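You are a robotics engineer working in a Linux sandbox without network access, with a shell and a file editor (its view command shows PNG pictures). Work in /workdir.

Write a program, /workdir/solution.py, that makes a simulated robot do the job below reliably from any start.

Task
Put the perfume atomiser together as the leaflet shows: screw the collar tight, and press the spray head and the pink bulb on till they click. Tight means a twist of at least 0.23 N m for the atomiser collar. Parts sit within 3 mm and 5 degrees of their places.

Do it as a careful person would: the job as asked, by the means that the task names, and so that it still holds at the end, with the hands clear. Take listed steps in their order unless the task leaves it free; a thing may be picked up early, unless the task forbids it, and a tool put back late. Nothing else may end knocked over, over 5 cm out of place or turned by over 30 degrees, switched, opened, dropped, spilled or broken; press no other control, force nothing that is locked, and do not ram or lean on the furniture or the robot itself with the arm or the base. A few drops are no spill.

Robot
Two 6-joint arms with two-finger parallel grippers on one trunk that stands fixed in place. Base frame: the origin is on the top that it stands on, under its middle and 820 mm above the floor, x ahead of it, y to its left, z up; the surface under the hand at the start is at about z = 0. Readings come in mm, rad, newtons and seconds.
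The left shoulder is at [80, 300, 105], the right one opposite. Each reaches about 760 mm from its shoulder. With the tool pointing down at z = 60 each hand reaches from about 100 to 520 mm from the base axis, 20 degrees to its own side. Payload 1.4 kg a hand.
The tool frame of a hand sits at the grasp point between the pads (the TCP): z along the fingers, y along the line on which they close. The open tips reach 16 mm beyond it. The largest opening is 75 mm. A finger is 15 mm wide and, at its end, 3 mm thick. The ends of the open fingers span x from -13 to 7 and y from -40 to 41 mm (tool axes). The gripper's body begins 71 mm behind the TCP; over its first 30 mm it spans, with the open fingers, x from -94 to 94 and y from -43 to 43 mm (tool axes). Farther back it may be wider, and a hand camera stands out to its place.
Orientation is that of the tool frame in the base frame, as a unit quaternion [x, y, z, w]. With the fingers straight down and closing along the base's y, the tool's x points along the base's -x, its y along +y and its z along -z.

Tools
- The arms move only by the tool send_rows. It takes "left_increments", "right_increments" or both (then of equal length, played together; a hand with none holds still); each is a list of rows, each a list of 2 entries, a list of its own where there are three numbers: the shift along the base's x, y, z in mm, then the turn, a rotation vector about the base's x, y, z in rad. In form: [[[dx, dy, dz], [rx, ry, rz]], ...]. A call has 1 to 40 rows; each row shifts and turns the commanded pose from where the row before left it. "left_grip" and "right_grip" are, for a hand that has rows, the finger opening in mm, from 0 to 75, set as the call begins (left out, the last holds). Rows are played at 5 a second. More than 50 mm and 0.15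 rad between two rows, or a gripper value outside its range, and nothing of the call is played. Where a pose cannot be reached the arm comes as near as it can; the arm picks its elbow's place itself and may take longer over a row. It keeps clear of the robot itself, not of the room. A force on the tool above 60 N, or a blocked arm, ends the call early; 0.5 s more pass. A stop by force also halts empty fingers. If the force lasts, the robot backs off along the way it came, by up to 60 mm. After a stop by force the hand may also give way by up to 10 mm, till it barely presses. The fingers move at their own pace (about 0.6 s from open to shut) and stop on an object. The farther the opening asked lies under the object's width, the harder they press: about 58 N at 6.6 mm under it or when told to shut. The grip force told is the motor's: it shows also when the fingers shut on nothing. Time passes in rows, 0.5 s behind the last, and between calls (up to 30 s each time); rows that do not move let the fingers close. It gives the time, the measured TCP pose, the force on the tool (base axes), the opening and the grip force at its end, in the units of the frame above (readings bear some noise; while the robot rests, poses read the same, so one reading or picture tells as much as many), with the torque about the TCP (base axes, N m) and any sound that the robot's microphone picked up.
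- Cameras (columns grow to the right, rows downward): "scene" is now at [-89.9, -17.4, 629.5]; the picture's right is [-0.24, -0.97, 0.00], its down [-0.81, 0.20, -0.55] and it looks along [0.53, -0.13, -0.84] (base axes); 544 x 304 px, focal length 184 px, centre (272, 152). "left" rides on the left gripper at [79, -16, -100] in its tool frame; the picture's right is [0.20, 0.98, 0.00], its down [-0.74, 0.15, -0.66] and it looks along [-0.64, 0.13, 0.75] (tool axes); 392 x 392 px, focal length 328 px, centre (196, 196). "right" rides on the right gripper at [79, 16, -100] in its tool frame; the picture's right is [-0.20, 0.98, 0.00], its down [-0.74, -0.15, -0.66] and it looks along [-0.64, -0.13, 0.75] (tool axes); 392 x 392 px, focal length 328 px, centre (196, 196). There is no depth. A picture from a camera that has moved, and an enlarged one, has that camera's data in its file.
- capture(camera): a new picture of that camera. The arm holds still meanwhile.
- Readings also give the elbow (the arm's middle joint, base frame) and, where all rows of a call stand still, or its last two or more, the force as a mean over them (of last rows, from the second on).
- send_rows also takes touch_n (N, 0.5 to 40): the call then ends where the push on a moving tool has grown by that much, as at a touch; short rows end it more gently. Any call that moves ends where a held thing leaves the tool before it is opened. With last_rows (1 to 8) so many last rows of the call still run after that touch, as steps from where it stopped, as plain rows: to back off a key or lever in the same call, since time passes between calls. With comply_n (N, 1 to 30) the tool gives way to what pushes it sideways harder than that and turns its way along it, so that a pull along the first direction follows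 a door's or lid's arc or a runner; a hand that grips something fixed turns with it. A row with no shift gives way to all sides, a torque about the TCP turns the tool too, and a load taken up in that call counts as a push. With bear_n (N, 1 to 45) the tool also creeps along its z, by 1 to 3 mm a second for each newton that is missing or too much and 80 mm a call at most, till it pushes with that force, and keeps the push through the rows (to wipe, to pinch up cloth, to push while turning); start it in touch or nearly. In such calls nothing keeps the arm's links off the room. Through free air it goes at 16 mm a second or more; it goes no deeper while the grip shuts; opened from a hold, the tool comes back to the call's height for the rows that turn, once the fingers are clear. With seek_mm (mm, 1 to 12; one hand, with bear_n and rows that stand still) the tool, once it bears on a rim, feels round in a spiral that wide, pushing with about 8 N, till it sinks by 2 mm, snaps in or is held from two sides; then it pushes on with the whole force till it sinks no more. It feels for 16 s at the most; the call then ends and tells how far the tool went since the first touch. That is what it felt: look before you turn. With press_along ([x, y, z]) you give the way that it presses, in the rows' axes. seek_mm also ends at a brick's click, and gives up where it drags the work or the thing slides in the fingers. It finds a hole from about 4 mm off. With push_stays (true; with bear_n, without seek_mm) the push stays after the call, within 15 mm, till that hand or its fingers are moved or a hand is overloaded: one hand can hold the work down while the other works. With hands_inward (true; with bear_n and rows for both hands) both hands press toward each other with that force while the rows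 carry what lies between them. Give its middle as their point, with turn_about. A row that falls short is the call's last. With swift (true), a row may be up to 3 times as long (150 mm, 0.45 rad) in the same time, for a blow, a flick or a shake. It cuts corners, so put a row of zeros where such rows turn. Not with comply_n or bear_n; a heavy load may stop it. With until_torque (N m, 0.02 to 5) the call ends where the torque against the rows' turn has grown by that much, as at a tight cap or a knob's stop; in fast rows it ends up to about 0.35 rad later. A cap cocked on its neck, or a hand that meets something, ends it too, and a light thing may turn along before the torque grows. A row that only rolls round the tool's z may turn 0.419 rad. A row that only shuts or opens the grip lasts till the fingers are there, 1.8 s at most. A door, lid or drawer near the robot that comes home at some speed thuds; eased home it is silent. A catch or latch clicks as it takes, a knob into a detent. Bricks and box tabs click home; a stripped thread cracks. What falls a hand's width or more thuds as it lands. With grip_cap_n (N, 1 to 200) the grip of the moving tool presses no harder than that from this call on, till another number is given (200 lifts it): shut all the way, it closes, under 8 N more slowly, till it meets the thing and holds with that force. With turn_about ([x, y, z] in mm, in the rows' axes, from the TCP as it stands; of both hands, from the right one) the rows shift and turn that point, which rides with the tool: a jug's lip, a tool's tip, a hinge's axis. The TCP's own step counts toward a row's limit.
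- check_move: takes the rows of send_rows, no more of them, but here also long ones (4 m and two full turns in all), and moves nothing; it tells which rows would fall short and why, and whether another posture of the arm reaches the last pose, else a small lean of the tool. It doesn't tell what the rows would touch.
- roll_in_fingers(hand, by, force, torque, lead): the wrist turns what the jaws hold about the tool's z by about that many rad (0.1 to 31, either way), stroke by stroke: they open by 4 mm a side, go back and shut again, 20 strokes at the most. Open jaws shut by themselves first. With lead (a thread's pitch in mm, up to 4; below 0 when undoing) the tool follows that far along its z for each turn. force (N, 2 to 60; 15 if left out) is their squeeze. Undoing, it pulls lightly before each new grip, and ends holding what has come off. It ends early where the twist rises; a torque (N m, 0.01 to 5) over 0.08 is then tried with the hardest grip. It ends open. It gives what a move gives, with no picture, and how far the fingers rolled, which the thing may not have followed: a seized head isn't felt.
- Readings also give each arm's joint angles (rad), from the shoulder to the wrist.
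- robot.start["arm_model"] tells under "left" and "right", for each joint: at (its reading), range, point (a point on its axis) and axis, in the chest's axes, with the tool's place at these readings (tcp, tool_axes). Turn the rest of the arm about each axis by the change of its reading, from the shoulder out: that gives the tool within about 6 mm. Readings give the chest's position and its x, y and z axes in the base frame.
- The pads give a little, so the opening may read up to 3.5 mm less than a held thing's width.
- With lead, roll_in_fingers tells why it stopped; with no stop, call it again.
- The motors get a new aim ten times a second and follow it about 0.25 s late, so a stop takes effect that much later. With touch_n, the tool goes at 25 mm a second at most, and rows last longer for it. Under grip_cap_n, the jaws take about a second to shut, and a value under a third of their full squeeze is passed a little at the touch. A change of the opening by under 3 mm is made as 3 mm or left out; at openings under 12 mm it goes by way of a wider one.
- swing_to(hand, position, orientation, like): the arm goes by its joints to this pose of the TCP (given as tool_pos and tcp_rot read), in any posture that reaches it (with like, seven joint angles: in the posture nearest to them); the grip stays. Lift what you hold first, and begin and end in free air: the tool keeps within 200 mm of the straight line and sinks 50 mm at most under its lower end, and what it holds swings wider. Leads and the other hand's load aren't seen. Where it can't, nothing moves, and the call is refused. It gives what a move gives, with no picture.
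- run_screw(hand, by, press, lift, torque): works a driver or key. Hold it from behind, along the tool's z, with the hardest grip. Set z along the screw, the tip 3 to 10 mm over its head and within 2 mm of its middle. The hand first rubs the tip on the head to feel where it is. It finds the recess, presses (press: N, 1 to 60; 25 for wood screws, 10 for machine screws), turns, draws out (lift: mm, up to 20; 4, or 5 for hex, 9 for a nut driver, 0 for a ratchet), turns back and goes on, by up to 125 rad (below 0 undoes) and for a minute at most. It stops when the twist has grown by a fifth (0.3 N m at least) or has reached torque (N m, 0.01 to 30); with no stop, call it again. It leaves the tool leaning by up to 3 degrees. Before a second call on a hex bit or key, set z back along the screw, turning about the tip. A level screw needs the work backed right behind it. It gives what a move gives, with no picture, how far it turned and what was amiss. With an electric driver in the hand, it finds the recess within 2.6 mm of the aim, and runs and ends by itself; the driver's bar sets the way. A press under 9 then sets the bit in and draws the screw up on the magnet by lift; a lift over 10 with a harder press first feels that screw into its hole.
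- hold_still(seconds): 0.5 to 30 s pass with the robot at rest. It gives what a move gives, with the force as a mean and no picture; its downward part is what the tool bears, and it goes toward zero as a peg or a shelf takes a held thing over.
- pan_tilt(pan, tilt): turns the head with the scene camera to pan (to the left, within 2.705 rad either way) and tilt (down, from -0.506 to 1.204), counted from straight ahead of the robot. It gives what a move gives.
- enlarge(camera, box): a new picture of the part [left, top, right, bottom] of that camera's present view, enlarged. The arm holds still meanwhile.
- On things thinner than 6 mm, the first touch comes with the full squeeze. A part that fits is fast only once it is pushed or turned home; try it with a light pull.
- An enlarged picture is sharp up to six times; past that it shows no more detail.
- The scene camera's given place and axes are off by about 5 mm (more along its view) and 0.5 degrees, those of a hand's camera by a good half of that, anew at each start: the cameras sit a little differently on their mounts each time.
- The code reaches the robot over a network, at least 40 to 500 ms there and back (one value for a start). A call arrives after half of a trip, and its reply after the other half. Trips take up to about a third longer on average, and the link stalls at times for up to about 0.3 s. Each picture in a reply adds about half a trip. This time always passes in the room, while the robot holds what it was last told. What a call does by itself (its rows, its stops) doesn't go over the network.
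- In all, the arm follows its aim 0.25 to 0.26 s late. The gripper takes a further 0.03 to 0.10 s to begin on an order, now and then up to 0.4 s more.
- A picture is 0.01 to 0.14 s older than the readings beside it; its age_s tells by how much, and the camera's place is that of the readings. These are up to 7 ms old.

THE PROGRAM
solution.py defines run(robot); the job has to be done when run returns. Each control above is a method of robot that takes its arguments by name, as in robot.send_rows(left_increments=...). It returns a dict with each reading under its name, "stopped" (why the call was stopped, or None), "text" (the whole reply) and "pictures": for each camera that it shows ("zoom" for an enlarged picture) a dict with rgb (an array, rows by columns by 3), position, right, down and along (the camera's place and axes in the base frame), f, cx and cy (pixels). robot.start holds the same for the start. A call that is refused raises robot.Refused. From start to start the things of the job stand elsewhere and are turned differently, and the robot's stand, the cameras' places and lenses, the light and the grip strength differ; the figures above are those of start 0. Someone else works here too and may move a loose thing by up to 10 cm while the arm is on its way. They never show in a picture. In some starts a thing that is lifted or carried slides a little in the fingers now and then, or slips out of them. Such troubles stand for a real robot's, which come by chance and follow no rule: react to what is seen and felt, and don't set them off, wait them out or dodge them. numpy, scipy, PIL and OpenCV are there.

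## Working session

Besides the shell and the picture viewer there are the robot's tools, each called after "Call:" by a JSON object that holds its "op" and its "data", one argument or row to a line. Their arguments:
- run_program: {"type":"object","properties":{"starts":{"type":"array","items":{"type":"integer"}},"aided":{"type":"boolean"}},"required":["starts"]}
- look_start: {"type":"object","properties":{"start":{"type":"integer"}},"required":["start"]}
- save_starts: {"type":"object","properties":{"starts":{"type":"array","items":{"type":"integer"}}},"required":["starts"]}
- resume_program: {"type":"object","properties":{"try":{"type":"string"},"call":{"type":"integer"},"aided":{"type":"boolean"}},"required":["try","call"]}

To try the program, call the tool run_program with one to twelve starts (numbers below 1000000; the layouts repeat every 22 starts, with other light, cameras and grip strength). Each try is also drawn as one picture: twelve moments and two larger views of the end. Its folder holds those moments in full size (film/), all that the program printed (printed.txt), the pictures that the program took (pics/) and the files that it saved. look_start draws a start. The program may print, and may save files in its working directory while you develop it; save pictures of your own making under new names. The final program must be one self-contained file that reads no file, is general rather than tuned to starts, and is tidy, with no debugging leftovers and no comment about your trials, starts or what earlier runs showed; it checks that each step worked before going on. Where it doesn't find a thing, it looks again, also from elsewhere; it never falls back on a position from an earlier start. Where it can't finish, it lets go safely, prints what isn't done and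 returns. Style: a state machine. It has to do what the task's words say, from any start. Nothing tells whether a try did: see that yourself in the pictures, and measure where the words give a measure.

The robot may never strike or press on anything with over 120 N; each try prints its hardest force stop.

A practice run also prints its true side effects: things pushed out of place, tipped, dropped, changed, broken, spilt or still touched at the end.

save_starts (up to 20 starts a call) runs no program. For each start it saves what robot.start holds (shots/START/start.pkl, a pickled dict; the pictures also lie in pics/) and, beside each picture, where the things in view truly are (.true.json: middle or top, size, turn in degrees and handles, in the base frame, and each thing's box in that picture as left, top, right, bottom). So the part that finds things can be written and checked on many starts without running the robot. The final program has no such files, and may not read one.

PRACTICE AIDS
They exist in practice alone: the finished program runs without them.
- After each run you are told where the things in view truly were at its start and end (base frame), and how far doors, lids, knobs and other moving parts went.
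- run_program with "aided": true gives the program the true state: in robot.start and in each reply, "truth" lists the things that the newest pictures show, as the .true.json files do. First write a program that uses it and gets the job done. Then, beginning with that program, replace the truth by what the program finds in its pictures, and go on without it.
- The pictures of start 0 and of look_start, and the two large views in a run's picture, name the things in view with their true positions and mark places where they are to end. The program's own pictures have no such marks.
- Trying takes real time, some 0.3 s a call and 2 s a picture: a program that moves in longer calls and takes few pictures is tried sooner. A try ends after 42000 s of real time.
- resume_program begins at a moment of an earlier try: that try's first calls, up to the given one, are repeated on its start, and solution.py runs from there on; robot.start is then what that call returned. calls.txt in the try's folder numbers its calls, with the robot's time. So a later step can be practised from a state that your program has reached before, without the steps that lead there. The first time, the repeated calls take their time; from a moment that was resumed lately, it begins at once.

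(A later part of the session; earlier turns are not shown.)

Call:
{"op": "run_program", "data": {
  "starts": [265,274,275,269,281,284,267,271,276,280,285,272],
  "aided": true
}}

```text
start 265: the program ran to its end; ended at 694 s after 354 calls; force stops 0; side effects: none; picture: runs/047_start265/film.png
truly, at the start (base frame, mm): cut glass flacon middle [269.0, -51.0, 39.0], turned -136.0 degrees; atomiser collar middle [374.0, -251.0, 10.0], turned -177.0 degrees; atomiser bulb middle [300.0, -358.0, 38.0], turned -90.0 degrees; hair dryer switch middle [365.0, 291.0, 40.0], turned to -0.0 degrees (shut 0.0, open 50.0); hot roller middle [372.0, 348.0, 22.0], turned 90.0 degrees; hair dryer middle [348.0, 258.0, 28.0], turned -90.0 degrees; roller heater lid middle [537.0, 244.0, 94.0], turned to -0.0 degrees (shut 0.0, open 95.0); nail lamp button middle [561.0, -246.0, 101.0], slid to -0.0 (shut 0.0, open 3.0); roller heater switch middle [468.0, 169.0, 21.0], turned to -0.0 degrees (shut 0.0, open 50.0); atomiser parts board middle [306.0, -210.0, 27.0], turned -90.0 degrees; roller heater middle [538.0, 244.0, 27.0], turned -90.0 degrees; cleaner start button middle [445.0, 439.0, 17.0], slid to -0.0 (shut 0.0, open 3.0); nail lamp middle [541.0, -191.0, 45.0], turned -90.0 degrees; curling wand cord middle [557.0, -417.0, 41.0]; toothbrush charger middle [567.0, -371.0, 9.0], turned -90.0 degrees; hair dryer cord middle [584.0, 391.0, 48.0]
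truly, at the end (base frame, mm): cut glass flacon middle [286.0, -198.0, 39.0], turned -50.0 degrees; dip tube middle [285.0, -198.0, 62.0], turned -9.0 degrees; atomiser collar middle [286.0, -198.0, 78.0], turned 138.0 degrees; spray head middle [280.0, -202.0, 108.0], turned -50.0 degrees; atomiser bulb middle [285.0, -198.0, 140.0], turned -55.0 degrees; curling wand switch middle [293.0, -503.0, 37.0], turned to -0.0 degrees (shut 0.0, open 50.0); curling wand middle [299.0, -603.0, 11.0], turned -90.0 degrees; atomiser parts board middle [306.0, -209.0, 27.0], turned -90.0 degrees; rechargeable cell middle [398.0, -503.0, 1.0], turned -70.0 degrees; hair dryer middle [348.0, 258.0, 28.0], turned -90.0 degrees; roller drawer middle [103.0, -431.0, -129.0], slid to 0.0 (shut 0.0, open 240.0); roller heater lid middle [537.0, 244.0, 94.0], turned to -0.0 degrees (shut 0.0, open 95.0); hot roller middle [372.0, 348.0, 22.0], turned 90.0 degrees; sprung minus contact middle [523.0, -511.0, 16.0], slid to -0.0 (shut 0.0, open 4.0); curling wand cord middle [557.0, -417.0, 41.0]; lavender oil bottle middle [414.0, -687.0, 59.0], turned -90.0 degrees
truly, parts that move: hair dryer switch turns from 0 (shut) to 50 (open) degrees: -0 at the start, -0 to -0 on the way, -0 at the end; roller heater lid turns from 0 (shut) to 95 (open) degrees: -0 at the start, -0 to -0 on the way, -0 at the end; nail lamp button slides from 0 (shut) to 3 (open) mm: -0 at the start, -0 to -0 on the way, -0 at the end; roller heater switch turns from 0 (shut) to 50 (open) degrees: -0 at the start, -0 to -0 on the way, -0 at the end; cleaner start button slides from 0 (shut) to 3 (open) mm: -0 at the start, -0 to -0 on the way, -0 at the end; ultrasonic cleaner lid turns from 0 (shut) to 100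 (open) degrees: -0 at the start, -0 to -0 on the way, -0 at the end; curling wand switch turns from 0 (shut) to 50 (open) degrees: -0 at the start, -0 to -0 on the way, -0 at the end; wax heat dial turns from 0 (shut) to 140 (open) degrees: 0 at the start, 0 to 0 on the way, 0 at the end
The atomiser is put together.

start 274: the program ran to its end; ended at 810 s after 398 calls; force stops 0; side effects: none; picture: runs/047_start274/film.png
truly, at the start (base frame, mm): cut glass flacon middle [361.0, 15.0, 40.0], turned -122.0 degrees; atomiser collar middle [360.0, -129.0, 12.0], turned -165.0 degrees; atomiser bulb middle [351.0, -296.0, 38.0], turned -81.0 degrees; roller heater lid middle [496.0, 321.0, 97.0], turned to -0.0 degrees (shut 0.0, open 95.0); roller heater switch middle [436.0, 237.0, 23.0], turned to -0.0 degrees (shut 0.0, open 50.0); roller heater middle [496.0, 321.0, 30.0], turned -83.0 degrees; hair dryer middle [307.0, 311.0, 31.0], turned -83.0 degrees; hot roller middle [319.0, 404.0, 25.0], turned 97.0 degrees; rechargeable cell middle [449.0, -438.0, 4.0], turned -63.0 degrees; atomiser parts board middle [334.0, -157.0, 28.0], turned -81.0 degrees; curling wand cord middle [597.0, -334.0, 44.0]; hair dryer cord middle [525.0, 472.0, 51.0]; toothbrush charger middle [601.0, -286.0, 12.0], turned -83.0 degrees; curling wand middle [362.0, -549.0, 13.0], turned -83.0 degrees; wax warmer middle [516.0, 96.0, 33.0], turned -83.0 degrees; battery charger middle [587.0, -429.0, 9.0], turned -83.0 degrees
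truly, at the end (base frame, mm): cut glass flacon middle [260.0, -145.0, 40.0], turned -33.0 degrees; dip tube middle [260.0, -145.0, 61.0], turned 2.0 degrees; atomiser collar middle [260.0, -145.0, 76.0], turned 149.0 degrees; spray head middle [257.0, -150.0, 104.0], turned -33.0 degrees; atomiser bulb middle [260.0, -144.0, 134.0], turned -42.0 degrees; curling wand switch middle [345.0, -450.0, 40.0], turned to -0.0 degrees (shut 0.0, open 50.0); curling wand middle [362.0, -549.0, 13.0], turned -83.0 degrees; rechargeable cell middle [449.0, -438.0, 4.0], turned -63.0 degrees; atomiser parts board middle [334.0, -157.0, 28.0], turned -81.0 degrees; roller heater lid middle [496.0, 321.0, 97.0], turned to -0.0 degrees (shut 0.0, open 95.0); roller drawer middle [147.0, -403.0, -127.0], slid to 0.0 (shut 0.0, open 240.0); lavender oil bottle pump middle [481.0, -619.0, 152.0], slid to -0.0 (shut 0.0, open 14.0); hair dryer middle [307.0, 311.0, 31.0], turned -83.0 degrees; wax warmer plug middle [649.0, 174.0, 255.0], turned -83.0 degrees; lavender oil bottle middle [487.0, -618.0, 62.0], turned -83.0 degrees; sprung minus contact middle [574.0, -431.0, 19.0], slid to -0.0 (shut 0.0, open 4.0)
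truly, parts that move: roller heater lid turns from 0 (shut) to 95 (open) degrees: -0 at the start, -0 to -0 on the way, -0 at the end; roller heater switch turns from 0 (shut) to 50 (open) degrees: -0 at the start, -0 to -0 on the way, -0 at the end; wax heat dial turns from 0 (shut) to 140 (open) degrees: 0 at the start, 0 to 0 on the way, 0 at the end; wide middle drawer slides from 0 (shut) to 240 (open) mm: 0 at the start, 0 to 0 on the way, 0 at the end; nail lamp button slides from 0 (shut) to 3 (open) mm: -0 at the start, -0 to -0 on the way, -0 at the end; hair dryer switch turns from 0 (shut) to 50 (open) degrees: -0 at the start, -0 to -0 on the way, -0 at the end; cleaner start button slides from 0 (shut) to 3 (open) mm: -0 at the start, -0 to -0 on the way, -0 at the end; roller drawer slides from 0 (shut) to 240 (open) mm: 0 at the start, 0 to 0 on the way, 0 at the end
The atomiser is put together.

start 275: the program ran to its end; ended at 857 s after 422 calls; force stops 0; side effects: none; picture: runs/047_start275/film.png
truly, at the start (base frame, mm): cut glass flacon middle [231.0, -71.0, 37.0], turned -153.0 degrees; atomiser bulb middle [299.0, -228.0, 36.0], turned -86.0 degrees; roller heater switch middle [434.0, 306.0, 18.0], turned to -0.0 degrees (shut 0.0, open 50.0); roller heater lid middle [501.0, 383.0, 92.0], turned to -0.0 degrees (shut 0.0, open 95.0); rechargeable cell middle [382.0, -367.0, -1.0], turned -68.0 degrees; curling wand cord middle [539.0, -277.0, 39.0]; roller heater middle [502.0, 383.0, 25.0], turned -88.0 degrees; sprung minus contact middle [507.0, -372.0, 14.0], slid to -0.0 (shut 0.0, open 4.0); hair dryer middle [312.0, 392.0, 26.0], turned -88.0 degrees; battery charger middle [520.0, -371.0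, 4.0], turned -88.0 degrees; wax warmer middle [500.0, 158.0, 28.0], turned -88.0 degrees; toothbrush charger middle [547.0, -230.0, 7.0], turned -88.0 degrees; curling wand middle [285.0, -469.0, 9.0], turned -88.0 degrees; wax warmer cord middle [626.0, 233.0, 74.0]; battery charger cord middle [640.0, -316.0, 76.0]; lavender oil bottle middle [403.0, -550.0, 57.0], turned -88.0 degrees
truly, at the end (base frame, mm): cut glass flacon middle [230.0, -88.0, 37.0], turned -20.0 degrees; dip tube middle [231.0, -88.0, 60.0], turned 59.0 degrees; atomiser collar middle [230.0, -88.0, 75.0], turned 77.0 degrees; spray head middle [229.0, -94.0, 104.0], turned -21.0 degrees; atomiser bulb middle [231.0, -87.0, 136.0], turned -52.0 degrees; curling wand switch middle [277.0, -369.0, 35.0], turned to -0.0 degrees (shut 0.0, open 50.0); curling wand middle [285.0, -469.0, 9.0], turned -88.0 degrees; rechargeable cell middle [382.0, -367.0, -1.0], turned -68.0 degrees; lavender oil bottle pump middle [397.0, -551.0, 147.0], slid to -0.0 (shut 0.0, open 14.0); lavender oil bottle middle [403.0, -550.0, 57.0], turned -88.0 degrees; sprung minus contact middle [507.0, -372.0, 14.0], slid to -0.0 (shut 0.0, open 4.0); diffuser button middle [465.0, -533.0, 11.0], slid to -0.0 (shut 0.0, open 3.0); battery charger middle [520.0, -371.0, 4.0], turned -88.0 degrees; rose face cloth middle [89.0, -614.0, -7.0], its own corners [[204.0, -746.0, -7.0], [221.0, -507.0, -7.0], [-20.0, -488.0, -7.0], [-37.0, -726.0, -7.0]], 100% lying open; oil diffuser lid middle [537.0, -531.0, 99.0], turned to -0.0 degrees (shut 0.0, open 100.0); wax heat dial middle [412.0, 155.0, 30.0], turned to 0.0 degrees (shut 0.0, open 140.0)
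truly, parts that move: roller heater switch turns from 0 (shut) to 50 (open) degrees: -0 at the start, -0 to -0 on the way, -0 at the end; roller heater lid turns from 0 (shut) to 95 (open) degrees: -0 at the start, -0 to -0 on the way, -0 at the end; sprung minus contact slides from 0 (shut) to 4 (open) mm: -0 at the start, -0 to -0 on the way, -0 at the end; curling wand switch turns from 0 (shut) to 50 (open) degrees: -0 at the start, -0 to -0 on the way, -0 at the end; wax heat dial turns from 0 (shut) to 140 (open) degrees: 0 at the start, 0 to 0 on the way, 0 at the end; roller drawer slides from 0 (shut) to 240 (open) mm: 0 at the start, 0 to 0 on the way, 0 at the end; nail lamp button slides from 0 (shut) to 3 (open) mm: -0 at the start, -0 to -0 on the way, -0 at the end; hair dryer switch turns from 0 (shut) to 50 (open) degrees: -0 at the start, -0 to -0 on the way, -0 at the end
The atomiser is put together.

start 269: the program ran to its end; ended at 918 s after 413 calls; force stops 0; side effects: none; picture: runs/047_start269/film.png
truly, at the start (base frame, mm): cut glass flacon middle [285.0, -150.0, 35.0], turned -9.0 degrees; atomiser collar middle [352.0, 22.0, 5.0], turned -142.0 degrees; atomiser bulb middle [279.0, -298.0, 34.0], turned -97.0 degrees; hair dryer switch middle [397.0, 359.0, 38.0], turned to -0.0 degrees (shut 0.0, open 50.0); hair dryer middle [378.0, 327.0, 27.0], turned -95.0 degrees; hot roller middle [409.0, 415.0, 21.0], turned 85.0 degrees; curling wand cord middle [526.0, -364.0, 40.0]; roller heater lid middle [565.0, 297.0, 92.0], turned to -0.0 degrees (shut 0.0, open 95.0); toothbrush charger middle [540.0, -318.0, 8.0], turned -95.0 degrees; rechargeable cell middle [360.0, -435.0, -1.0], turned -75.0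 degrees; roller heater middle [565.0, 297.0, 26.0], turned -95.0 degrees; atomiser parts board middle [302.0, -160.0, 24.0], turned -97.0 degrees; sprung minus contact middle [483.0, -454.0, 15.0], slid to -0.0 (shut 0.0, open 4.0); battery charger middle [496.0, -455.0, 5.0], turned -95.0 degrees; nail lamp middle [529.0, -137.0, 43.0], turned -95.0 degrees; toothbrush charger cord middle [637.0, -263.0, 76.0]
truly, at the end (base frame, mm): cut glass flacon middle [279.0, -147.0, 35.0], turned -69.0 degrees; dip tube middle [279.0, -147.0, 57.0], turned -160.0 degrees; atomiser collar middle [279.0, -147.0, 71.0], turned -6.0 degrees; spray head middle [274.0, -149.0, 99.0], turned -70.0 degrees; atomiser bulb middle [279.0, -146.0, 130.0], turned -45.0 degrees; curling wand switch middle [255.0, -425.0, 35.0], turned to -0.0 degrees (shut 0.0, open 50.0); curling wand middle [252.0, -525.0, 9.0], turned -95.0 degrees; rechargeable cell middle [360.0, -435.0, -1.0], turned -75.0 degrees; lavender oil bottle pump middle [353.0, -619.0, 148.0], slid to -0.0 (shut 0.0, open 14.0); lavender oil bottle middle [359.0, -619.0, 57.0], turned -95.0 degrees; sprung minus contact middle [483.0, -454.0, 15.0], slid to -0.0 (shut 0.0, open 4.0); atomiser parts board middle [302.0, -159.0, 24.0], turned -97.0 degrees; battery charger middle [496.0, -455.0, 5.0], turned -95.0 degrees; curling wand cord middle [526.0, -364.0, 40.0]; diffuser button middle [423.0, -610.0, 12.0], slid to -0.0 (shut 0.0, open 3.0); hair dryer middle [378.0, 327.0, 27.0], turned -95.0 degrees
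truly, parts that move: hair dryer switch turns from 0 (shut) to 50 (open) degrees: -0 at the start, -0 to -0 on the way, -0 at the end; roller heater lid turns from 0 (shut) to 95 (open) degrees: -0 at the start, -0 to -0 on the way, -0 at the end; sprung minus contact slides from 0 (shut) to 4 (open) mm: -0 at the start, -0 to -0 on the way, -0 at the end; curling wand switch turns from 0 (shut) to 50 (open) degrees: -0 at the start, -0 to -0 on the way, -0 at the end; ultrasonic cleaner lid turns from 0 (shut) to 100 (open) degrees: -0 at the start, -0 to -0 on the way, -0 at the end; roller heater switch turns from 0 (shut) to 50 (open) degrees: -0 at the start, -0 to -0 on the way, -0 at the end; wax heat dial turns from 0 (shut) to 140 (open) degrees: 0 at the start, 0 to 0 on the way, 0 at the end; nail lamp button slides from 0 (shut) to 3 (open) mm: -0 at the start, -0 to -0 on the way, -0 at the end
The atomiser is put together.

start 281: the program ran to its end; ended at 903 s after 391 calls; force stops 0; side effects: none; picture: runs/047_start281/film.png
truly, at the start (base frame, mm): cut glass flacon middle [280.0, -99.0, 39.0], turned 1.0 degrees; atomiser collar middle [270.0, -336.0, 12.0], turned -98.0 degrees; spray head middle [211.0, -327.0, 27.0], turned -98.0 degrees; atomiser bulb middle [233.0, -395.0, 38.0], turned -98.0 degrees; hot roller middle [361.0, 308.0, 25.0], turned 87.0 degrees; nail lamp button middle [513.0, -297.0, 104.0], slid to -0.0 (shut 0.0, open 3.0); cleaner start button middle [440.0, 394.0, 20.0], slid to -0.0 (shut 0.0, open 3.0); hair dryer middle [331.0, 219.0, 31.0], turned -93.0 degrees; nail lamp middle [496.0, -241.0, 48.0], turned -93.0 degrees; roller heater lid middle [519.0, 194.0, 97.0], turned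 to -0.0 degrees (shut 0.0, open 95.0); ultrasonic cleaner lid middle [514.0, 439.0, 94.0], turned to -0.0 degrees (shut 0.0, open 100.0); roller heater middle [520.0, 194.0, 30.0], turned -93.0 degrees; atomiser parts board middle [257.0, -258.0, 28.0], turned -98.0 degrees; hair dryer cord middle [575.0, 337.0, 51.0]; ultrasonic cleaner middle [510.0, 440.0, 43.0], turned -93.0 degrees; toothbrush charger middle [511.0, -422.0, 12.0], turned -93.0 degrees
truly, at the end (base frame, mm): cut glass flacon middle [268.0, -114.0, 39.0], turned -28.0 degrees; dip tube middle [268.0, -113.0, 61.0], turned -116.0 degrees; atomiser collar middle [268.0, -114.0, 75.0], turned -19.0 degrees; spray head middle [265.0, -119.0, 103.0], turned -26.0 degrees; atomiser bulb middle [266.0, -113.0, 133.0], turned 3.0 degrees; curling wand switch middle [229.0, -536.0, 40.0], turned to -0.0 degrees (shut 0.0, open 50.0); atomiser parts board middle [260.0, -260.0, 28.0], turned -98.0 degrees; rechargeable cell middle [334.0, -543.0, 4.0], turned -73.0 degrees; curling wand middle [228.0, -636.0, 14.0], turned -93.0 degrees; curling wand cord middle [498.0, -468.0, 44.0]; toothbrush charger middle [511.0, -422.0, 12.0], turned -93.0 degrees; sprung minus contact middle [458.0, -559.0, 19.0], slid to -0.0 (shut 0.0, open 4.0); hair dryer middle [331.0, 219.0, 31.0], turned -93.0 degrees; battery charger middle [471.0, -560.0, 9.0], turned -93.0 degrees; nail lamp middle [496.0, -241.0, 48.0], turned -93.0 degrees; roller heater lid middle [519.0, 194.0, 97.0], turned to -0.0 degrees (shut 0.0, open 95.0)
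truly, parts that move: nail lamp button slides from 0 (shut) to 3 (open) mm: -0 at the start, -0 to -0 on the way, -0 at the end; cleaner start button slides from 0 (shut) to 3 (open) mm: -0 at the start, -0 to -0 on the way, -0 at the end; roller heater lid turns from 0 (shut) to 95 (open) degrees: -0 at the start, -0 to -0 on the way, -0 at the end; ultrasonic cleaner lid turns from 0 (shut) to 100 (open) degrees: -0 at the start, -0 to -0 on the way, -0 at the end; roller heater switch turns from 0 (shut) to 50 (open) degrees: -0 at the start, -0 to -0 on the way, -0 at the end; curling wand switch turns from 0 (shut) to 50 (open) degrees: -0 at the start, -0 to -0 on the way, -0 at the end; hair dryer switch turns from 0 (shut) to 50 (open) degrees: -0 at the start, -0 to -0 on the way, -0 at the end; wax heat dial turns from 0 (shut) to 140 (open) degrees: 0 at the start, 0 to 0 on the way, 0 at the end
The atomiser is put together.

start 284: the program ran to its end; ended at 852 s after 400 calls; force stops 0; side effects: none; picture: runs/047_start284/film.png
truly, at the start (base frame, mm): cut glass flacon middle [316.0, -45.0, 39.0], turned -112.0 degrees; atomiser collar middle [353.0, -256.0, 10.0], turned 111.0 degrees; atomiser bulb middle [282.0, -356.0, 37.0], turned -96.0 degrees; hair dryer switch middle [365.0, 305.0, 41.0], turned to -0.0 degrees (shut 0.0, open 50.0); hot roller middle [372.0, 362.0, 24.0], turned 90.0 degrees; hair dryer middle [348.0, 272.0, 30.0], turned -90.0 degrees; roller heater lid middle [537.0, 258.0, 95.0], turned to -0.0 degrees (shut 0.0, open 95.0); roller heater switch middle [468.0, 183.0, 22.0], turned to -0.0 degrees (shut 0.0, open 50.0); roller heater middle [538.0, 258.0, 29.0], turned -90.0 degrees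; atomiser parts board middle [302.0, -216.0, 27.0], turned -96.0 degrees; nail lamp button middle [562.0, -232.0, 103.0], slid to -0.0 (shut 0.0, open 3.0); cleaner start button middle [445.0, 452.0, 19.0], slid to -0.0 (shut 0.0, open 3.0); curling wand cord middle [558.0, -403.0, 43.0]; toothbrush charger middle [568.0, -357.0, 11.0], turned -90.0 degrees; nail lamp middle [541.0, -177.0, 46.0], turned -90.0 degrees; hair dryer cord middle [584.0, 405.0, 49.0]
truly, at the end (base frame, mm): cut glass flacon middle [321.0, -68.0, 39.0], turned -168.0 degrees; dip tube middle [322.0, -68.0, 61.0], turned -154.0 degrees; atomiser collar middle [321.0, -68.0, 75.0], turned 77.0 degrees; spray head middle [320.0, -61.0, 104.0], turned -168.0 degrees; atomiser bulb middle [321.0, -67.0, 135.0], turned -34.0 degrees; curling wand switch middle [294.0, -489.0, 38.0], turned to -0.0 degrees (shut 0.0, open 50.0); curling wand middle [300.0, -589.0, 12.0], turned -90.0 degrees; rechargeable cell middle [399.0, -489.0, 2.0], turned -70.0 degrees; atomiser parts board middle [303.0, -216.0, 27.0], turned -96.0 degrees; hair dryer middle [348.0, 272.0, 30.0], turned -90.0 degrees; lavender oil bottle pump middle [409.0, -673.0, 151.0], slid to -0.0 (shut 0.0, open 14.0); roller heater lid middle [537.0, 258.0, 95.0], turned to -0.0 degrees (shut 0.0, open 95.0); sprung minus contact middle [524.0, -497.0, 18.0], slid to -0.0 (shut 0.0, open 4.0); curling wand cord middle [558.0, -403.0, 43.0]; roller drawer middle [104.0, -418.0, -128.0], slid to 0.0 (shut 0.0, open 240.0); hot roller middle [372.0, 362.0, 24.0], turned 90.0 degrees
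truly, parts that move: hair dryer switch turns from 0 (shut) to 50 (open) degrees: -0 at the start, -0 to -0 on the way, -0 at the end; roller heater lid turns from 0 (shut) to 95 (open) degrees: -0 at the start, -0 to -0 on the way, -0 at the end; roller heater switch turns from 0 (shut) to 50 (open) degrees: -0 at the start, -0 to -0 on the way, -0 at the end; nail lamp button slides from 0 (shut) to 3 (open) mm: -0 at the start, -0 to -0 on the way, -0 at the end; cleaner start button slides from 0 (shut) to 3 (open) mm: -0 at the start, -0 to -0 on the way, -0 at the end; ultrasonic cleaner lid turns from 0 (shut) to 100 (open) degrees: -0 at the start, -0 to -0 on the way, -0 at the end; curling wand switch turns from 0 (shut) to 50 (open) degrees: -0 at the start, -0 to -0 on the way, -0 at the end; wax heat dial turns from 0 (shut) to 140 (open) degrees: 0 at the start, 0 to 0 on the way, 0 at the end
The atomiser is put together.

start 267: the program ran to its end; ended at 812 s after 413 calls; force stops 0; side effects: none; picture: runs/047_start267/film.png
truly, at the start (base frame, mm): atomiser collar middle [227.0, -268.0, 16.0], turned 90.0 degrees; spray head middle [257.0, -318.0, 32.0], turned -97.0 degrees; atomiser bulb middle [282.0, -388.0, 44.0], turned -97.0 degrees; hair dryer switch middle [380.0, 267.0, 46.0], turned to -0.0 degrees (shut 0.0, open 50.0); hot roller middle [391.0, 323.0, 29.0], turned 86.0 degrees; hair dryer middle [361.0, 235.0, 35.0], turned -94.0 degrees; nail lamp button middle [537.0, -283.0, 108.0], slid to -0.0 (shut 0.0, open 3.0); atomiser parts board middle [304.0, -244.0, 33.0], turned -97.0 degrees; cleaner start button middle [471.0, 408.0, 24.0], slid to -0.0 (shut 0.0, open 3.0); roller heater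 lid middle [548.0, 208.0, 100.0], turned to -0.0 degrees (shut 0.0, open 95.0); nail lamp middle [520.0, -226.0, 51.0], turned -94.0 degrees; roller heater middle [549.0, 208.0, 34.0], turned -94.0 degrees; toothbrush charger middle [533.0, -408.0, 16.0], turned -94.0 degrees; curling wand cord middle [520.0, -453.0, 48.0]; hair dryer cord middle [606.0, 350.0, 54.0]; ultrasonic cleaner middle [542.0, 454.0, 46.0], turned -94.0 degrees
truly, at the end (base frame, mm): cut glass flacon middle [325.0, -100.0, 45.0], turned 10.0 degrees; dip tube middle [326.0, -100.0, 68.0], turned 78.0 degrees; atomiser collar middle [325.0, -100.0, 83.0], turned 95.0 degrees; spray head middle [327.0, -106.0, 113.0], turned 11.0 degrees; atomiser bulb middle [325.0, -99.0, 144.0], turned -37.0 degrees; curling wand switch middle [250.0, -519.0, 43.0], turned to -0.0 degrees (shut 0.0, open 50.0); atomiser parts board middle [304.0, -244.0, 33.0], turned -97.0 degrees; rechargeable cell middle [355.0, -527.0, 7.0], turned -74.0 degrees; curling wand middle [249.0, -619.0, 17.0], turned -94.0 degrees; hair dryer middle [361.0, 235.0, 35.0], turned -94.0 degrees; curling wand cord middle [520.0, -453.0, 48.0]; sprung minus contact middle [479.0, -544.0, 23.0], slid to -0.0 (shut 0.0, open 4.0); toothbrush charger middle [533.0, -408.0, 16.0], turned -94.0 degrees; battery charger middle [492.0, -545.0, 13.0], turned -94.0 degrees; roller heater lid middle [548.0, 208.0, 100.0], turned to -0.0 degrees (shut 0.0, open 95.0); roller drawer middle [66.0, -434.0, -123.0], slid to 0.0 (shut 0.0, open 240.0)
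truly, parts that move: hair dryer switch turns from 0 (shut) to 50 (open) degrees: -0 at the start, -0 to -0 on the way, -0 at the end; nail lamp button slides from 0 (shut) to 3 (open) mm: -0 at the start, -0 to -0 on the way, -0 at the end; cleaner start button slides from 0 (shut) to 3 (open) mm: -0 at the start, -0 to -0 on the way, -0 at the end; roller heater lid turns from 0 (shut) to 95 (open) degrees: -0 at the start, -0 to -0 on the way, -0 at the end; curling wand switch turns from 0 (shut) to 50 (open) degrees: -0 at the start, -0 to -0 on the way, -0 at the end; wax heat dial turns from 0 (shut) to 140 (open) degrees: 0 at the start, 0 to 0 on the way, 0 at the end; roller heater switch turns from 0 (shut) to 50 (open) degrees: -0 at the start, -0 to -0 on the way, -0 at the end; lavender oil bottle pump slides from 0 (shut) to 14 (open) mm: -0 at the start, -0 to -0 on the way, -0 at the end
The atomiser is put together.

start 271: the program ran to its end; ended at 590 s after 314 calls; force stops 0; side effects: none; picture: runs/047_start271/film.png
truly, at the start (base frame, mm): cut glass flacon middle [270.0, -40.0, 40.0], turned 62.0 degrees; atomiser bulb middle [349.0, -179.0, 38.0], turned -80.0 degrees; curling wand switch middle [338.0, -329.0, 36.0], turned to -0.0 degrees (shut 0.0, open 50.0); wax heat dial middle [395.0, 210.0, 32.0], turned to 0.0 degrees (shut 0.0, open 140.0); roller heater switch middle [395.0, 363.0, 20.0], turned to -0.0 degrees (shut 0.0, open 50.0); rechargeable cell middle [442.0, -311.0, 0.0], turned -60.0 degrees; wax warmer middle [482.0, 226.0, 30.0], turned -80.0 degrees; curling wand middle [360.0, -426.0, 10.0], turned -80.0 degrees; roller heater lid middle [450.0, 449.0, 94.0], turned to -0.0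 degrees (shut 0.0, open 95.0); roller heater middle [451.0, 449.0, 27.0], turned -80.0 degrees; sprung minus contact middle [566.0, -298.0, 16.0], slid to -0.0 (shut 0.0, open 4.0); wax warmer cord middle [595.0, 318.0, 75.0]; battery charger middle [578.0, -295.0, 6.0], turned -80.0 degrees; curling wand cord middle [583.0, -200.0, 41.0]; lavender oil bottle middle [489.0, -489.0, 59.0], turned -80.0 degrees; hair dryer middle [262.0, 430.0, 28.0], turned -80.0 degrees
truly, at the end (base frame, mm): cut glass flacon middle [264.0, -43.0, 40.0], turned -19.0 degrees; dip tube middle [264.0, -43.0, 63.0], turned -170.0 degrees; atomiser collar middle [264.0, -43.0, 79.0], turned 62.0 degrees; spray head middle [258.0, -46.0, 109.0], turned -64.0 degrees; atomiser bulb middle [263.0, -42.0, 142.0], turned -53.0 degrees; curling wand switch middle [338.0, -329.0, 36.0], turned to -0.0 degrees (shut 0.0, open 50.0); curling wand middle [360.0, -426.0, 10.0], turned -80.0 degrees; lavender oil bottle pump middle [482.0, -491.0, 149.0], slid to -0.0 (shut 0.0, open 14.0); rechargeable cell middle [442.0, -311.0, 0.0], turned -60.0 degrees; rose face cloth middle [187.0, -598.0, -5.0], its own corners [[320.0, -712.0, -5.0], [303.0, -473.0, -5.0], [61.0, -489.0, -5.0], [79.0, -727.0, -5.0]], 100% lying open; lavender oil bottle middle [489.0, -489.0, 59.0], turned -80.0 degrees; wax heat dial middle [395.0, 210.0, 32.0], turned to 0.0 degrees (shut 0.0, open 140.0); wax warmer plug middle [611.0, 310.0, 252.0], turned -80.0 degrees; roller drawer middle [107.0, -297.0, -130.0], slid to 31.4 (shut 0.0, open 240.0); wax warmer middle [482.0, 226.0, 30.0], turned -80.0 degrees; roller heater lid middle [450.0, 449.0, 94.0], turned to -0.0 degrees (shut 0.0, open 95.0)
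truly, parts that move: curling wand switch turns from 0 (shut) to 50 (open) degrees: -0 at the start, -0 to -0 on the way, -0 at the end; wax heat dial turns from 0 (shut) to 140 (open) degrees: 0 at the start, 0 to 0 on the way, 0 at the end; roller heater switch turns from 0 (shut) to 50 (open) degrees: -0 at the start, -0 to -0 on the way, -0 at the end; roller heater lid turns from 0 (shut) to 95 (open) degrees: -0 at the start, -0 to -0 on the way, -0 at the end; sprung minus contact slides from 0 (shut) to 4 (open) mm: -0 at the start, -0 to -0 on the way, -0 at the end; nail lamp button slides from 0 (shut) to 3 (open) mm: -0 at the start, -0 to -0 on the way, -0 at the end; hair dryer switch turns from 0 (shut) to 50 (open) degrees: -0 at the start, -0 to -0 on the way, -0 at the end; roller drawer slides from 0 (shut) to 240 (open) mm: 31.4 at the start, 31.4 to 31.4 on the way, 31.4 at the end
The atomiser is put together.

start 276: the program ran to its end; ended at 736 s after 349 calls; force stops 0; side effects: none; picture: runs/047_start276/film.png
truly, at the start (base frame, mm): cut glass flacon middle [296.0, -175.0, 40.0], turned 99.0 degrees; atomiser collar middle [231.0, -139.0, 10.0], turned 177.0 degrees; atomiser bulb middle [216.0, -305.0, 39.0], turned -103.0 degrees; hair dryer middle [416.0, 298.0, 27.0], turned -102.0 degrees; hair dryer switch middle [440.0, 327.0, 39.0], turned to -0.0 degrees (shut 0.0, open 50.0); nail lamp button middle [515.0, -239.0, 100.0], slid to -0.0 (shut 0.0, open 3.0); hot roller middle [459.0, 381.0, 22.0], turned 78.0 degrees; curling wand cord middle [474.0, -406.0, 41.0]; toothbrush charger middle [494.0, -362.0, 9.0], turned -102.0 degrees; roller heater switch middle [513.0, 186.0, 20.0],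 turned to -0.0 degrees (shut 0.0, open 50.0); nail lamp middle [507.0, -181.0, 44.0], turned -102.0 degrees; roller heater lid middle [597.0, 244.0, 93.0], turned to -0.0 degrees (shut 0.0, open 95.0); toothbrush charger cord middle [597.0, -320.0, 76.0]; rechargeable cell middle [300.0, -455.0, 0.0], turned -82.0 degrees; roller heater middle [598.0, 244.0, 27.0], turned -102.0 degrees; battery charger middle [433.0, -493.0, 6.0], turned -102.0 degrees
truly, at the end (base frame, mm): cut glass flacon middle [289.0, -178.0, 40.0], turned -58.0 degrees; dip tube middle [288.0, -179.0, 64.0], turned 86.0 degrees; atomiser collar middle [289.0, -178.0, 80.0], turned 134.0 degrees; spray head middle [283.0, -182.0, 111.0], turned -58.0 degrees; atomiser bulb middle [288.0, -178.0, 145.0], turned -169.0 degrees; rechargeable cell middle [300.0, -455.0, 0.0], turned -82.0 degrees; curling wand middle [181.0, -531.0, 10.0], turned -102.0 degrees; sprung minus contact middle [420.0, -490.0, 16.0], slid to -0.0 (shut 0.0, open 4.0); lavender oil bottle pump middle [270.0, -637.0, 148.0], slid to -0.0 (shut 0.0, open 14.0); curling wand cord middle [474.0, -406.0, 41.0]; battery charger middle [433.0, -493.0, 6.0], turned -102.0 degrees; lavender oil bottle middle [276.0, -638.0, 58.0], turned -102.0 degrees; atomiser parts board middle [255.0, -157.0, 28.0], turned -103.0 degrees; toothbrush charger middle [494.0, -362.0, 9.0], turned -102.0 degrees; nail lamp button middle [515.0, -239.0, 100.0], slid to -0.0 (shut 0.0, open 3.0); diffuser button middle [341.0, -637.0, 13.0], slid to -0.0 (shut 0.0, open 3.0)
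truly, parts that move: hair dryer switch turns from 0 (shut) to 50 (open) degrees: -0 at the start, -0 to -0 on the way, -0 at the end; nail lamp button slides from 0 (shut) to 3 (open) mm: -0 at the start, -0 to -0 on the way, -0 at the end; roller heater switch turns from 0 (shut) to 50 (open) degrees: -0 at the start, -0 to -0 on the way, -0 at the end; roller heater lid turns from 0 (shut) to 95 (open) degrees: -0 at the start, -0 to -0 on the way, -0 at the end; curling wand switch turns from 0 (shut) to 50 (open) degrees: -0 at the start, -0 to -0 on the way, -0 at the end; sprung minus contact slides from 0 (shut) to 4 (open) mm: -0 at the start, -0 to -0 on the way, -0 at the end; ultrasonic cleaner lid turns from 0 (shut) to 100 (open) degrees: -0 at the start, -0 to -0 on the way, -0 at the end; wax heat dial turns from 0 (shut) to 140 (open) degrees: 0 at the start, 0 to 0 on the way, 0 at the end
The atomiser is put together.

start 280: the program ran to its end; ended at 922 s after 427 calls; force stops 0; side effects: none; picture: runs/047_start280/film.png
truly, at the start (base frame, mm): cut glass flacon middle [333.0, -180.0, 40.0], turned 163.0 degrees; atomiser collar middle [339.0, -349.0, 11.0], turned -41.0 degrees; atomiser bulb middle [228.0, -481.0, 39.0], turned -100.0 degrees; nail lamp middle [472.0, -345.0, 46.0], turned -100.0 degrees; atomiser leaflet middle [417.0, 488.0, 126.0], turned -101.0 degrees; atomiser parts board middle [260.0, -337.0, 28.0], turned -100.0 degrees; wax heat dial middle [414.0, -121.0, 33.0], turned to 0.0 degrees (shut 0.0, open 140.0); wax warmer middle [501.0, -137.0, 31.0], turned -101.0 degrees; nail lamp cord middle [603.0, -290.0, 74.0]; polish drawer middle [136.0, 497.0, -129.0], slid to 44.2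 (shut 0.0, open 240.0); curling wand cord middle [445.0, -571.0, 42.0]; hot roller middle [408.0, 216.0, 23.0], turned 80.0 degrees; wax warmer cord middle [640.0, -91.0, 76.0]; cleaner start button middle [497.0, 291.0, 18.0], slid to -0.0 (shut 0.0, open 3.0); hair dryer middle [368.0, 131.0, 29.0], turned -100.0 degrees; wax warmer plug middle [652.0, -104.0, 253.0], turned -100.0 degrees
truly, at the end (base frame, mm): cut glass flacon middle [315.0, -182.0, 40.0], turned -48.0 degrees; dip tube middle [315.0, -182.0, 63.0], turned 70.0 degrees; atomiser collar middle [315.0, -182.0, 78.0], turned 38.0 degrees; spray head middle [310.0, -186.0, 108.0], turned -48.0 degrees; atomiser bulb middle [315.0, -182.0, 140.0], turned -23.0 degrees; atomiser parts board middle [261.0, -337.0, 28.0], turned -100.0 degrees; nail lamp middle [472.0, -345.0, 46.0], turned -100.0 degrees; curling wand cord middle [445.0, -571.0, 42.0]; rechargeable cell middle [273.0, -625.0, 1.0], turned -80.0 degrees; toothbrush charger middle [464.0, -527.0, 10.0], turned -101.0 degrees; hair dryer middle [368.0, 131.0, 29.0], turned -100.0 degrees; hot roller middle [408.0, 216.0, 23.0], turned 80.0 degrees; toothbrush charger cord middle [567.0, -482.0, 78.0]; curling wand middle [156.0, -704.0, 11.0], turned -100.0 degrees; wax heat dial middle [414.0, -121.0, 33.0], turned to 0.0 degrees (shut 0.0, open 140.0); battery charger middle [407.0, -659.0, 7.0], turned -100.0 degrees
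truly, parts that move: wax heat dial turns from 0 (shut) to 140 (open) degrees: 0 at the start, 0 to 0 on the way, 0 at the end; polish drawer slides from 0 (shut) to 240 (open) mm: 44.2 at the start, 44.2 to 44.2 on the way, 44.2 at the end; cleaner start button slides from 0 (shut) to 3 (open) mm: -0 at the start, -0 to -0 on the way, -0 at the end; ultrasonic cleaner lid turns from 0 (shut) to 100 (open) degrees: -0 at the start, -0 to -0 on the way, -0 at the end; hair dryer switch turns from 0 (shut) to 50 (open) degrees: -0 at the start, -0 to -0 on the way, -0 at the end; roller heater switch turns from 0 (shut) to 50 (open) degrees: -0 at the start, -0 to -0 on the way, -0 at the end; curling wand switch turns from 0 (shut) to 50 (open) degrees: -0 at the start, -0 to -0 on the way, -0 at the end; sprung minus contact slides from 0 (shut) to 4 (open) mm: -0 at the start, -0 to -0 on the way, -0 at the end
The atomiser is put together.

start 285: the program ran to its end; ended at 729 s after 355 calls; force stops 0; side effects: none; picture: runs/047_start285/film.png
truly, at the start (base frame, mm): cut glass flacon middle [345.0, -168.0, 40.0], turned 93.0 degrees; atomiser collar middle [226.0, -69.0, 12.0], turned -58.0 degrees; spray head middle [245.0, -210.0, 27.0], turned -99.0 degrees; atomiser bulb middle [267.0, -280.0, 39.0], turned -99.0 degrees; hair dryer switch middle [403.0, 370.0, 42.0], turned to -0.0 degrees (shut 0.0, open 50.0); hair dryer middle [381.0, 340.0, 30.0], turned -99.0 degrees; curling wand cord middle [481.0, -360.0, 44.0]; toothbrush charger middle [498.0, -315.0, 12.0], turned -99.0 degrees; hot roller middle [419.0, 425.0, 25.0], turned 81.0 degrees; roller heater lid middle [565.0, 297.0, 96.0], turned to -0.0 degrees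 (shut 0.0, open 95.0); sprung minus contact middle [432.0, -447.0, 19.0], slid to -0.0 (shut 0.0, open 4.0); rechargeable cell middle [311.0, -419.0, 3.0], turned -79.0 degrees; roller heater middle [566.0, 297.0, 30.0], turned -99.0 degrees; battery charger middle [445.0, -449.0, 9.0], turned -99.0 degrees; toothbrush charger cord middle [599.0, -267.0, 79.0]; nail lamp middle [500.0, -133.0, 47.0], turned -99.0 degrees
truly, at the end (base frame, mm): cut glass flacon middle [247.0, -119.0, 40.0], turned -29.0 degrees; dip tube middle [247.0, -118.0, 62.0], turned 137.0 degrees; atomiser collar middle [247.0, -119.0, 77.0], turned -35.0 degrees; spray head middle [244.0, -124.0, 106.0], turned -29.0 degrees; atomiser bulb middle [247.0, -118.0, 137.0], turned -44.0 degrees; curling wand switch middle [207.0, -402.0, 39.0], turned to -0.0 degrees (shut 0.0, open 50.0); curling wand middle [197.0, -502.0, 13.0], turned -99.0 degrees; rechargeable cell middle [311.0, -419.0, 3.0], turned -79.0 degrees; lavender oil bottle pump middle [291.0, -602.0, 152.0], slid to -0.0 (shut 0.0, open 14.0); lavender oil bottle middle [297.0, -603.0, 61.0], turned -99.0 degrees; sprung minus contact middle [432.0, -447.0, 19.0], slid to -0.0 (shut 0.0, open 4.0); battery charger middle [445.0, -449.0, 9.0], turned -99.0 degrees; curling wand cord middle [481.0, -360.0, 44.0]; oil diffuser lid middle [433.0, -609.0, 103.0], turned to -0.0 degrees (shut 0.0, open 100.0); atomiser parts board middle [294.0, -139.0, 28.0], turned -99.0 degrees; toothbrush charger middle [498.0, -315.0, 12.0], turned -99.0 degrees
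truly, parts that move: hair dryer switch turns from 0 (shut) to 50 (open) degrees: -0 at the start, -0 to -0 on the way, -0 at the end; roller heater lid turns from 0 (shut) to 95 (open) degrees: -0 at the start, -0 to -0 on the way, -0 at the end; sprung minus contact slides from 0 (shut) to 4 (open) mm: -0 at the start, -0 to -0 on the way, -0 at the end; wax heat dial turns from 0 (shut) to 140 (open) degrees: 0 at the start, 0 to 0 on the way, 0 at the end; cleaner start button slides from 0 (shut) to 3 (open) mm: -0 at the start, -0 to -0 on the way, -0 at the end; curling wand switch turns from 0 (shut) to 50 (open) degrees: -0 at the start, -0 to -0 on the way, -0 at the end; ultrasonic cleaner lid turns from 0 (shut) to 100 (open) degrees: -0 at the start, -0 to -0 on the way, -0 at the end; nail lamp button slides from 0 (shut) to 3 (open) mm: -0 at the start, -0 to -0 on the way, -0 at the end
The atomiser is put together.

start 272: the program ran to its end; ended at 806 s after 403 calls; force stops 0; side effects: none; picture: runs/047_start272/film.png
truly, at the start (base frame, mm): cut glass flacon middle [361.0, 12.0, 40.0], turned 168.0 degrees; atomiser collar middle [292.0, -213.0, 10.0], turned -161.0 degrees; spray head middle [338.0, -262.0, 26.0], turned -76.0 degrees; atomiser bulb middle [388.0, -321.0, 38.0], turned -76.0 degrees; roller heater lid middle [440.0, 318.0, 93.0], turned to -0.0 degrees (shut 0.0, open 95.0); roller heater middle [441.0, 318.0, 27.0], turned -76.0 degrees; roller heater switch middle [391.0, 228.0, 20.0], turned to -0.0 degrees (shut 0.0, open 50.0); atomiser parts board middle [357.0, -173.0, 28.0], turned -76.0 degrees; hair dryer middle [254.0, 286.0, 28.0], turned -76.0 degrees; rechargeable cell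 middle [485.0, -440.0, 0.0], turned -56.0 degrees; wax warmer cord middle [594.0, 198.0, 75.0]; wax warmer middle [487.0, 98.0, 29.0], turned -76.0 degrees; curling wand cord middle [618.0, -319.0, 41.0]; curling wand middle [412.0, -561.0, 10.0], turned -76.0 degrees; toothbrush charger middle [617.0, -271.0, 9.0], turned -76.0 degrees; ultrasonic cleaner lid middle [362.0, 551.0, 91.0], turned to -0.0 degrees (shut 0.0, open 100.0)
truly, at the end (base frame, mm): cut glass flacon middle [330.0, -27.0, 40.0], turned -20.0 degrees; dip tube middle [330.0, -27.0, 63.0], turned 103.0 degrees; atomiser collar middle [330.0, -27.0, 79.0], turned -117.0 degrees; spray head middle [327.0, -33.0, 110.0], turned -24.0 degrees; atomiser bulb middle [329.0, -26.0, 143.0], turned -24.0 degrees; curling wand switch middle [383.0, -465.0, 36.0], turned to -0.0 degrees (shut 0.0, open 50.0); curling wand middle [412.0, -561.0, 10.0], turned -76.0 degrees; rechargeable cell middle [485.0, -440.0, 0.0], turned -56.0 degrees; atomiser parts board middle [356.0, -174.0, 28.0], turned -76.0 degrees; roller heater lid middle [440.0, 318.0, 93.0], turned to -0.0 degrees (shut 0.0, open 95.0); hair dryer middle [254.0, 286.0, 28.0], turned -76.0 degrees; roller drawer middle [142.0, -452.0, -130.0], slid to 40.2 (shut 0.0, open 240.0); roller heater switch middle [391.0, 228.0, 20.0], turned to -0.0 degrees (shut 0.0, open 50.0); lavender oil bottle pump middle [538.0, -617.0, 149.0], slid to -0.0 (shut 0.0, open 14.0); wax heat dial middle [402.0, 76.0, 32.0], turned to 0.0 degrees (shut 0.0, open 140.0); roller heater middle [441.0, 318.0, 27.0], turned -76.0 degrees
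truly, parts that move: roller heater lid turns from 0 (shut) to 95 (open) degrees: -0 at the start, -0 to -0 on the way, -0 at the end; roller heater switch turns from 0 (shut) to 50 (open) degrees: -0 at the start, -0 to -0 on the way, -0 at the end; ultrasonic cleaner lid turns from 0 (shut) to 100 (open) degrees: -0 at the start, -0 to -0 on the way, -0 at the end; curling wand switch turns from 0 (shut) to 50 (open) degrees: -0 at the start, -0 to -0 on the way, -0 at the end; wax heat dial turns from 0 (shut) to 140 (open) degrees: 0 at the start, 0 to 0 on the way, 0 at the end; wide middle drawer slides from 0 (shut) to 240 (open) mm: 0 at the start, 0 to 0 on the way, 0 at the end; nail lamp button slides from 0 (shut) to 3 (open) mm: -0 at the start, -0 to -0 on the way, -0 at the end; lavender oil bottle pump slides from 0 (shut) to 14 (open) mm: -0 at the start, -0 to -0 on the way, -0 at the end
The atomiser is put together.
```

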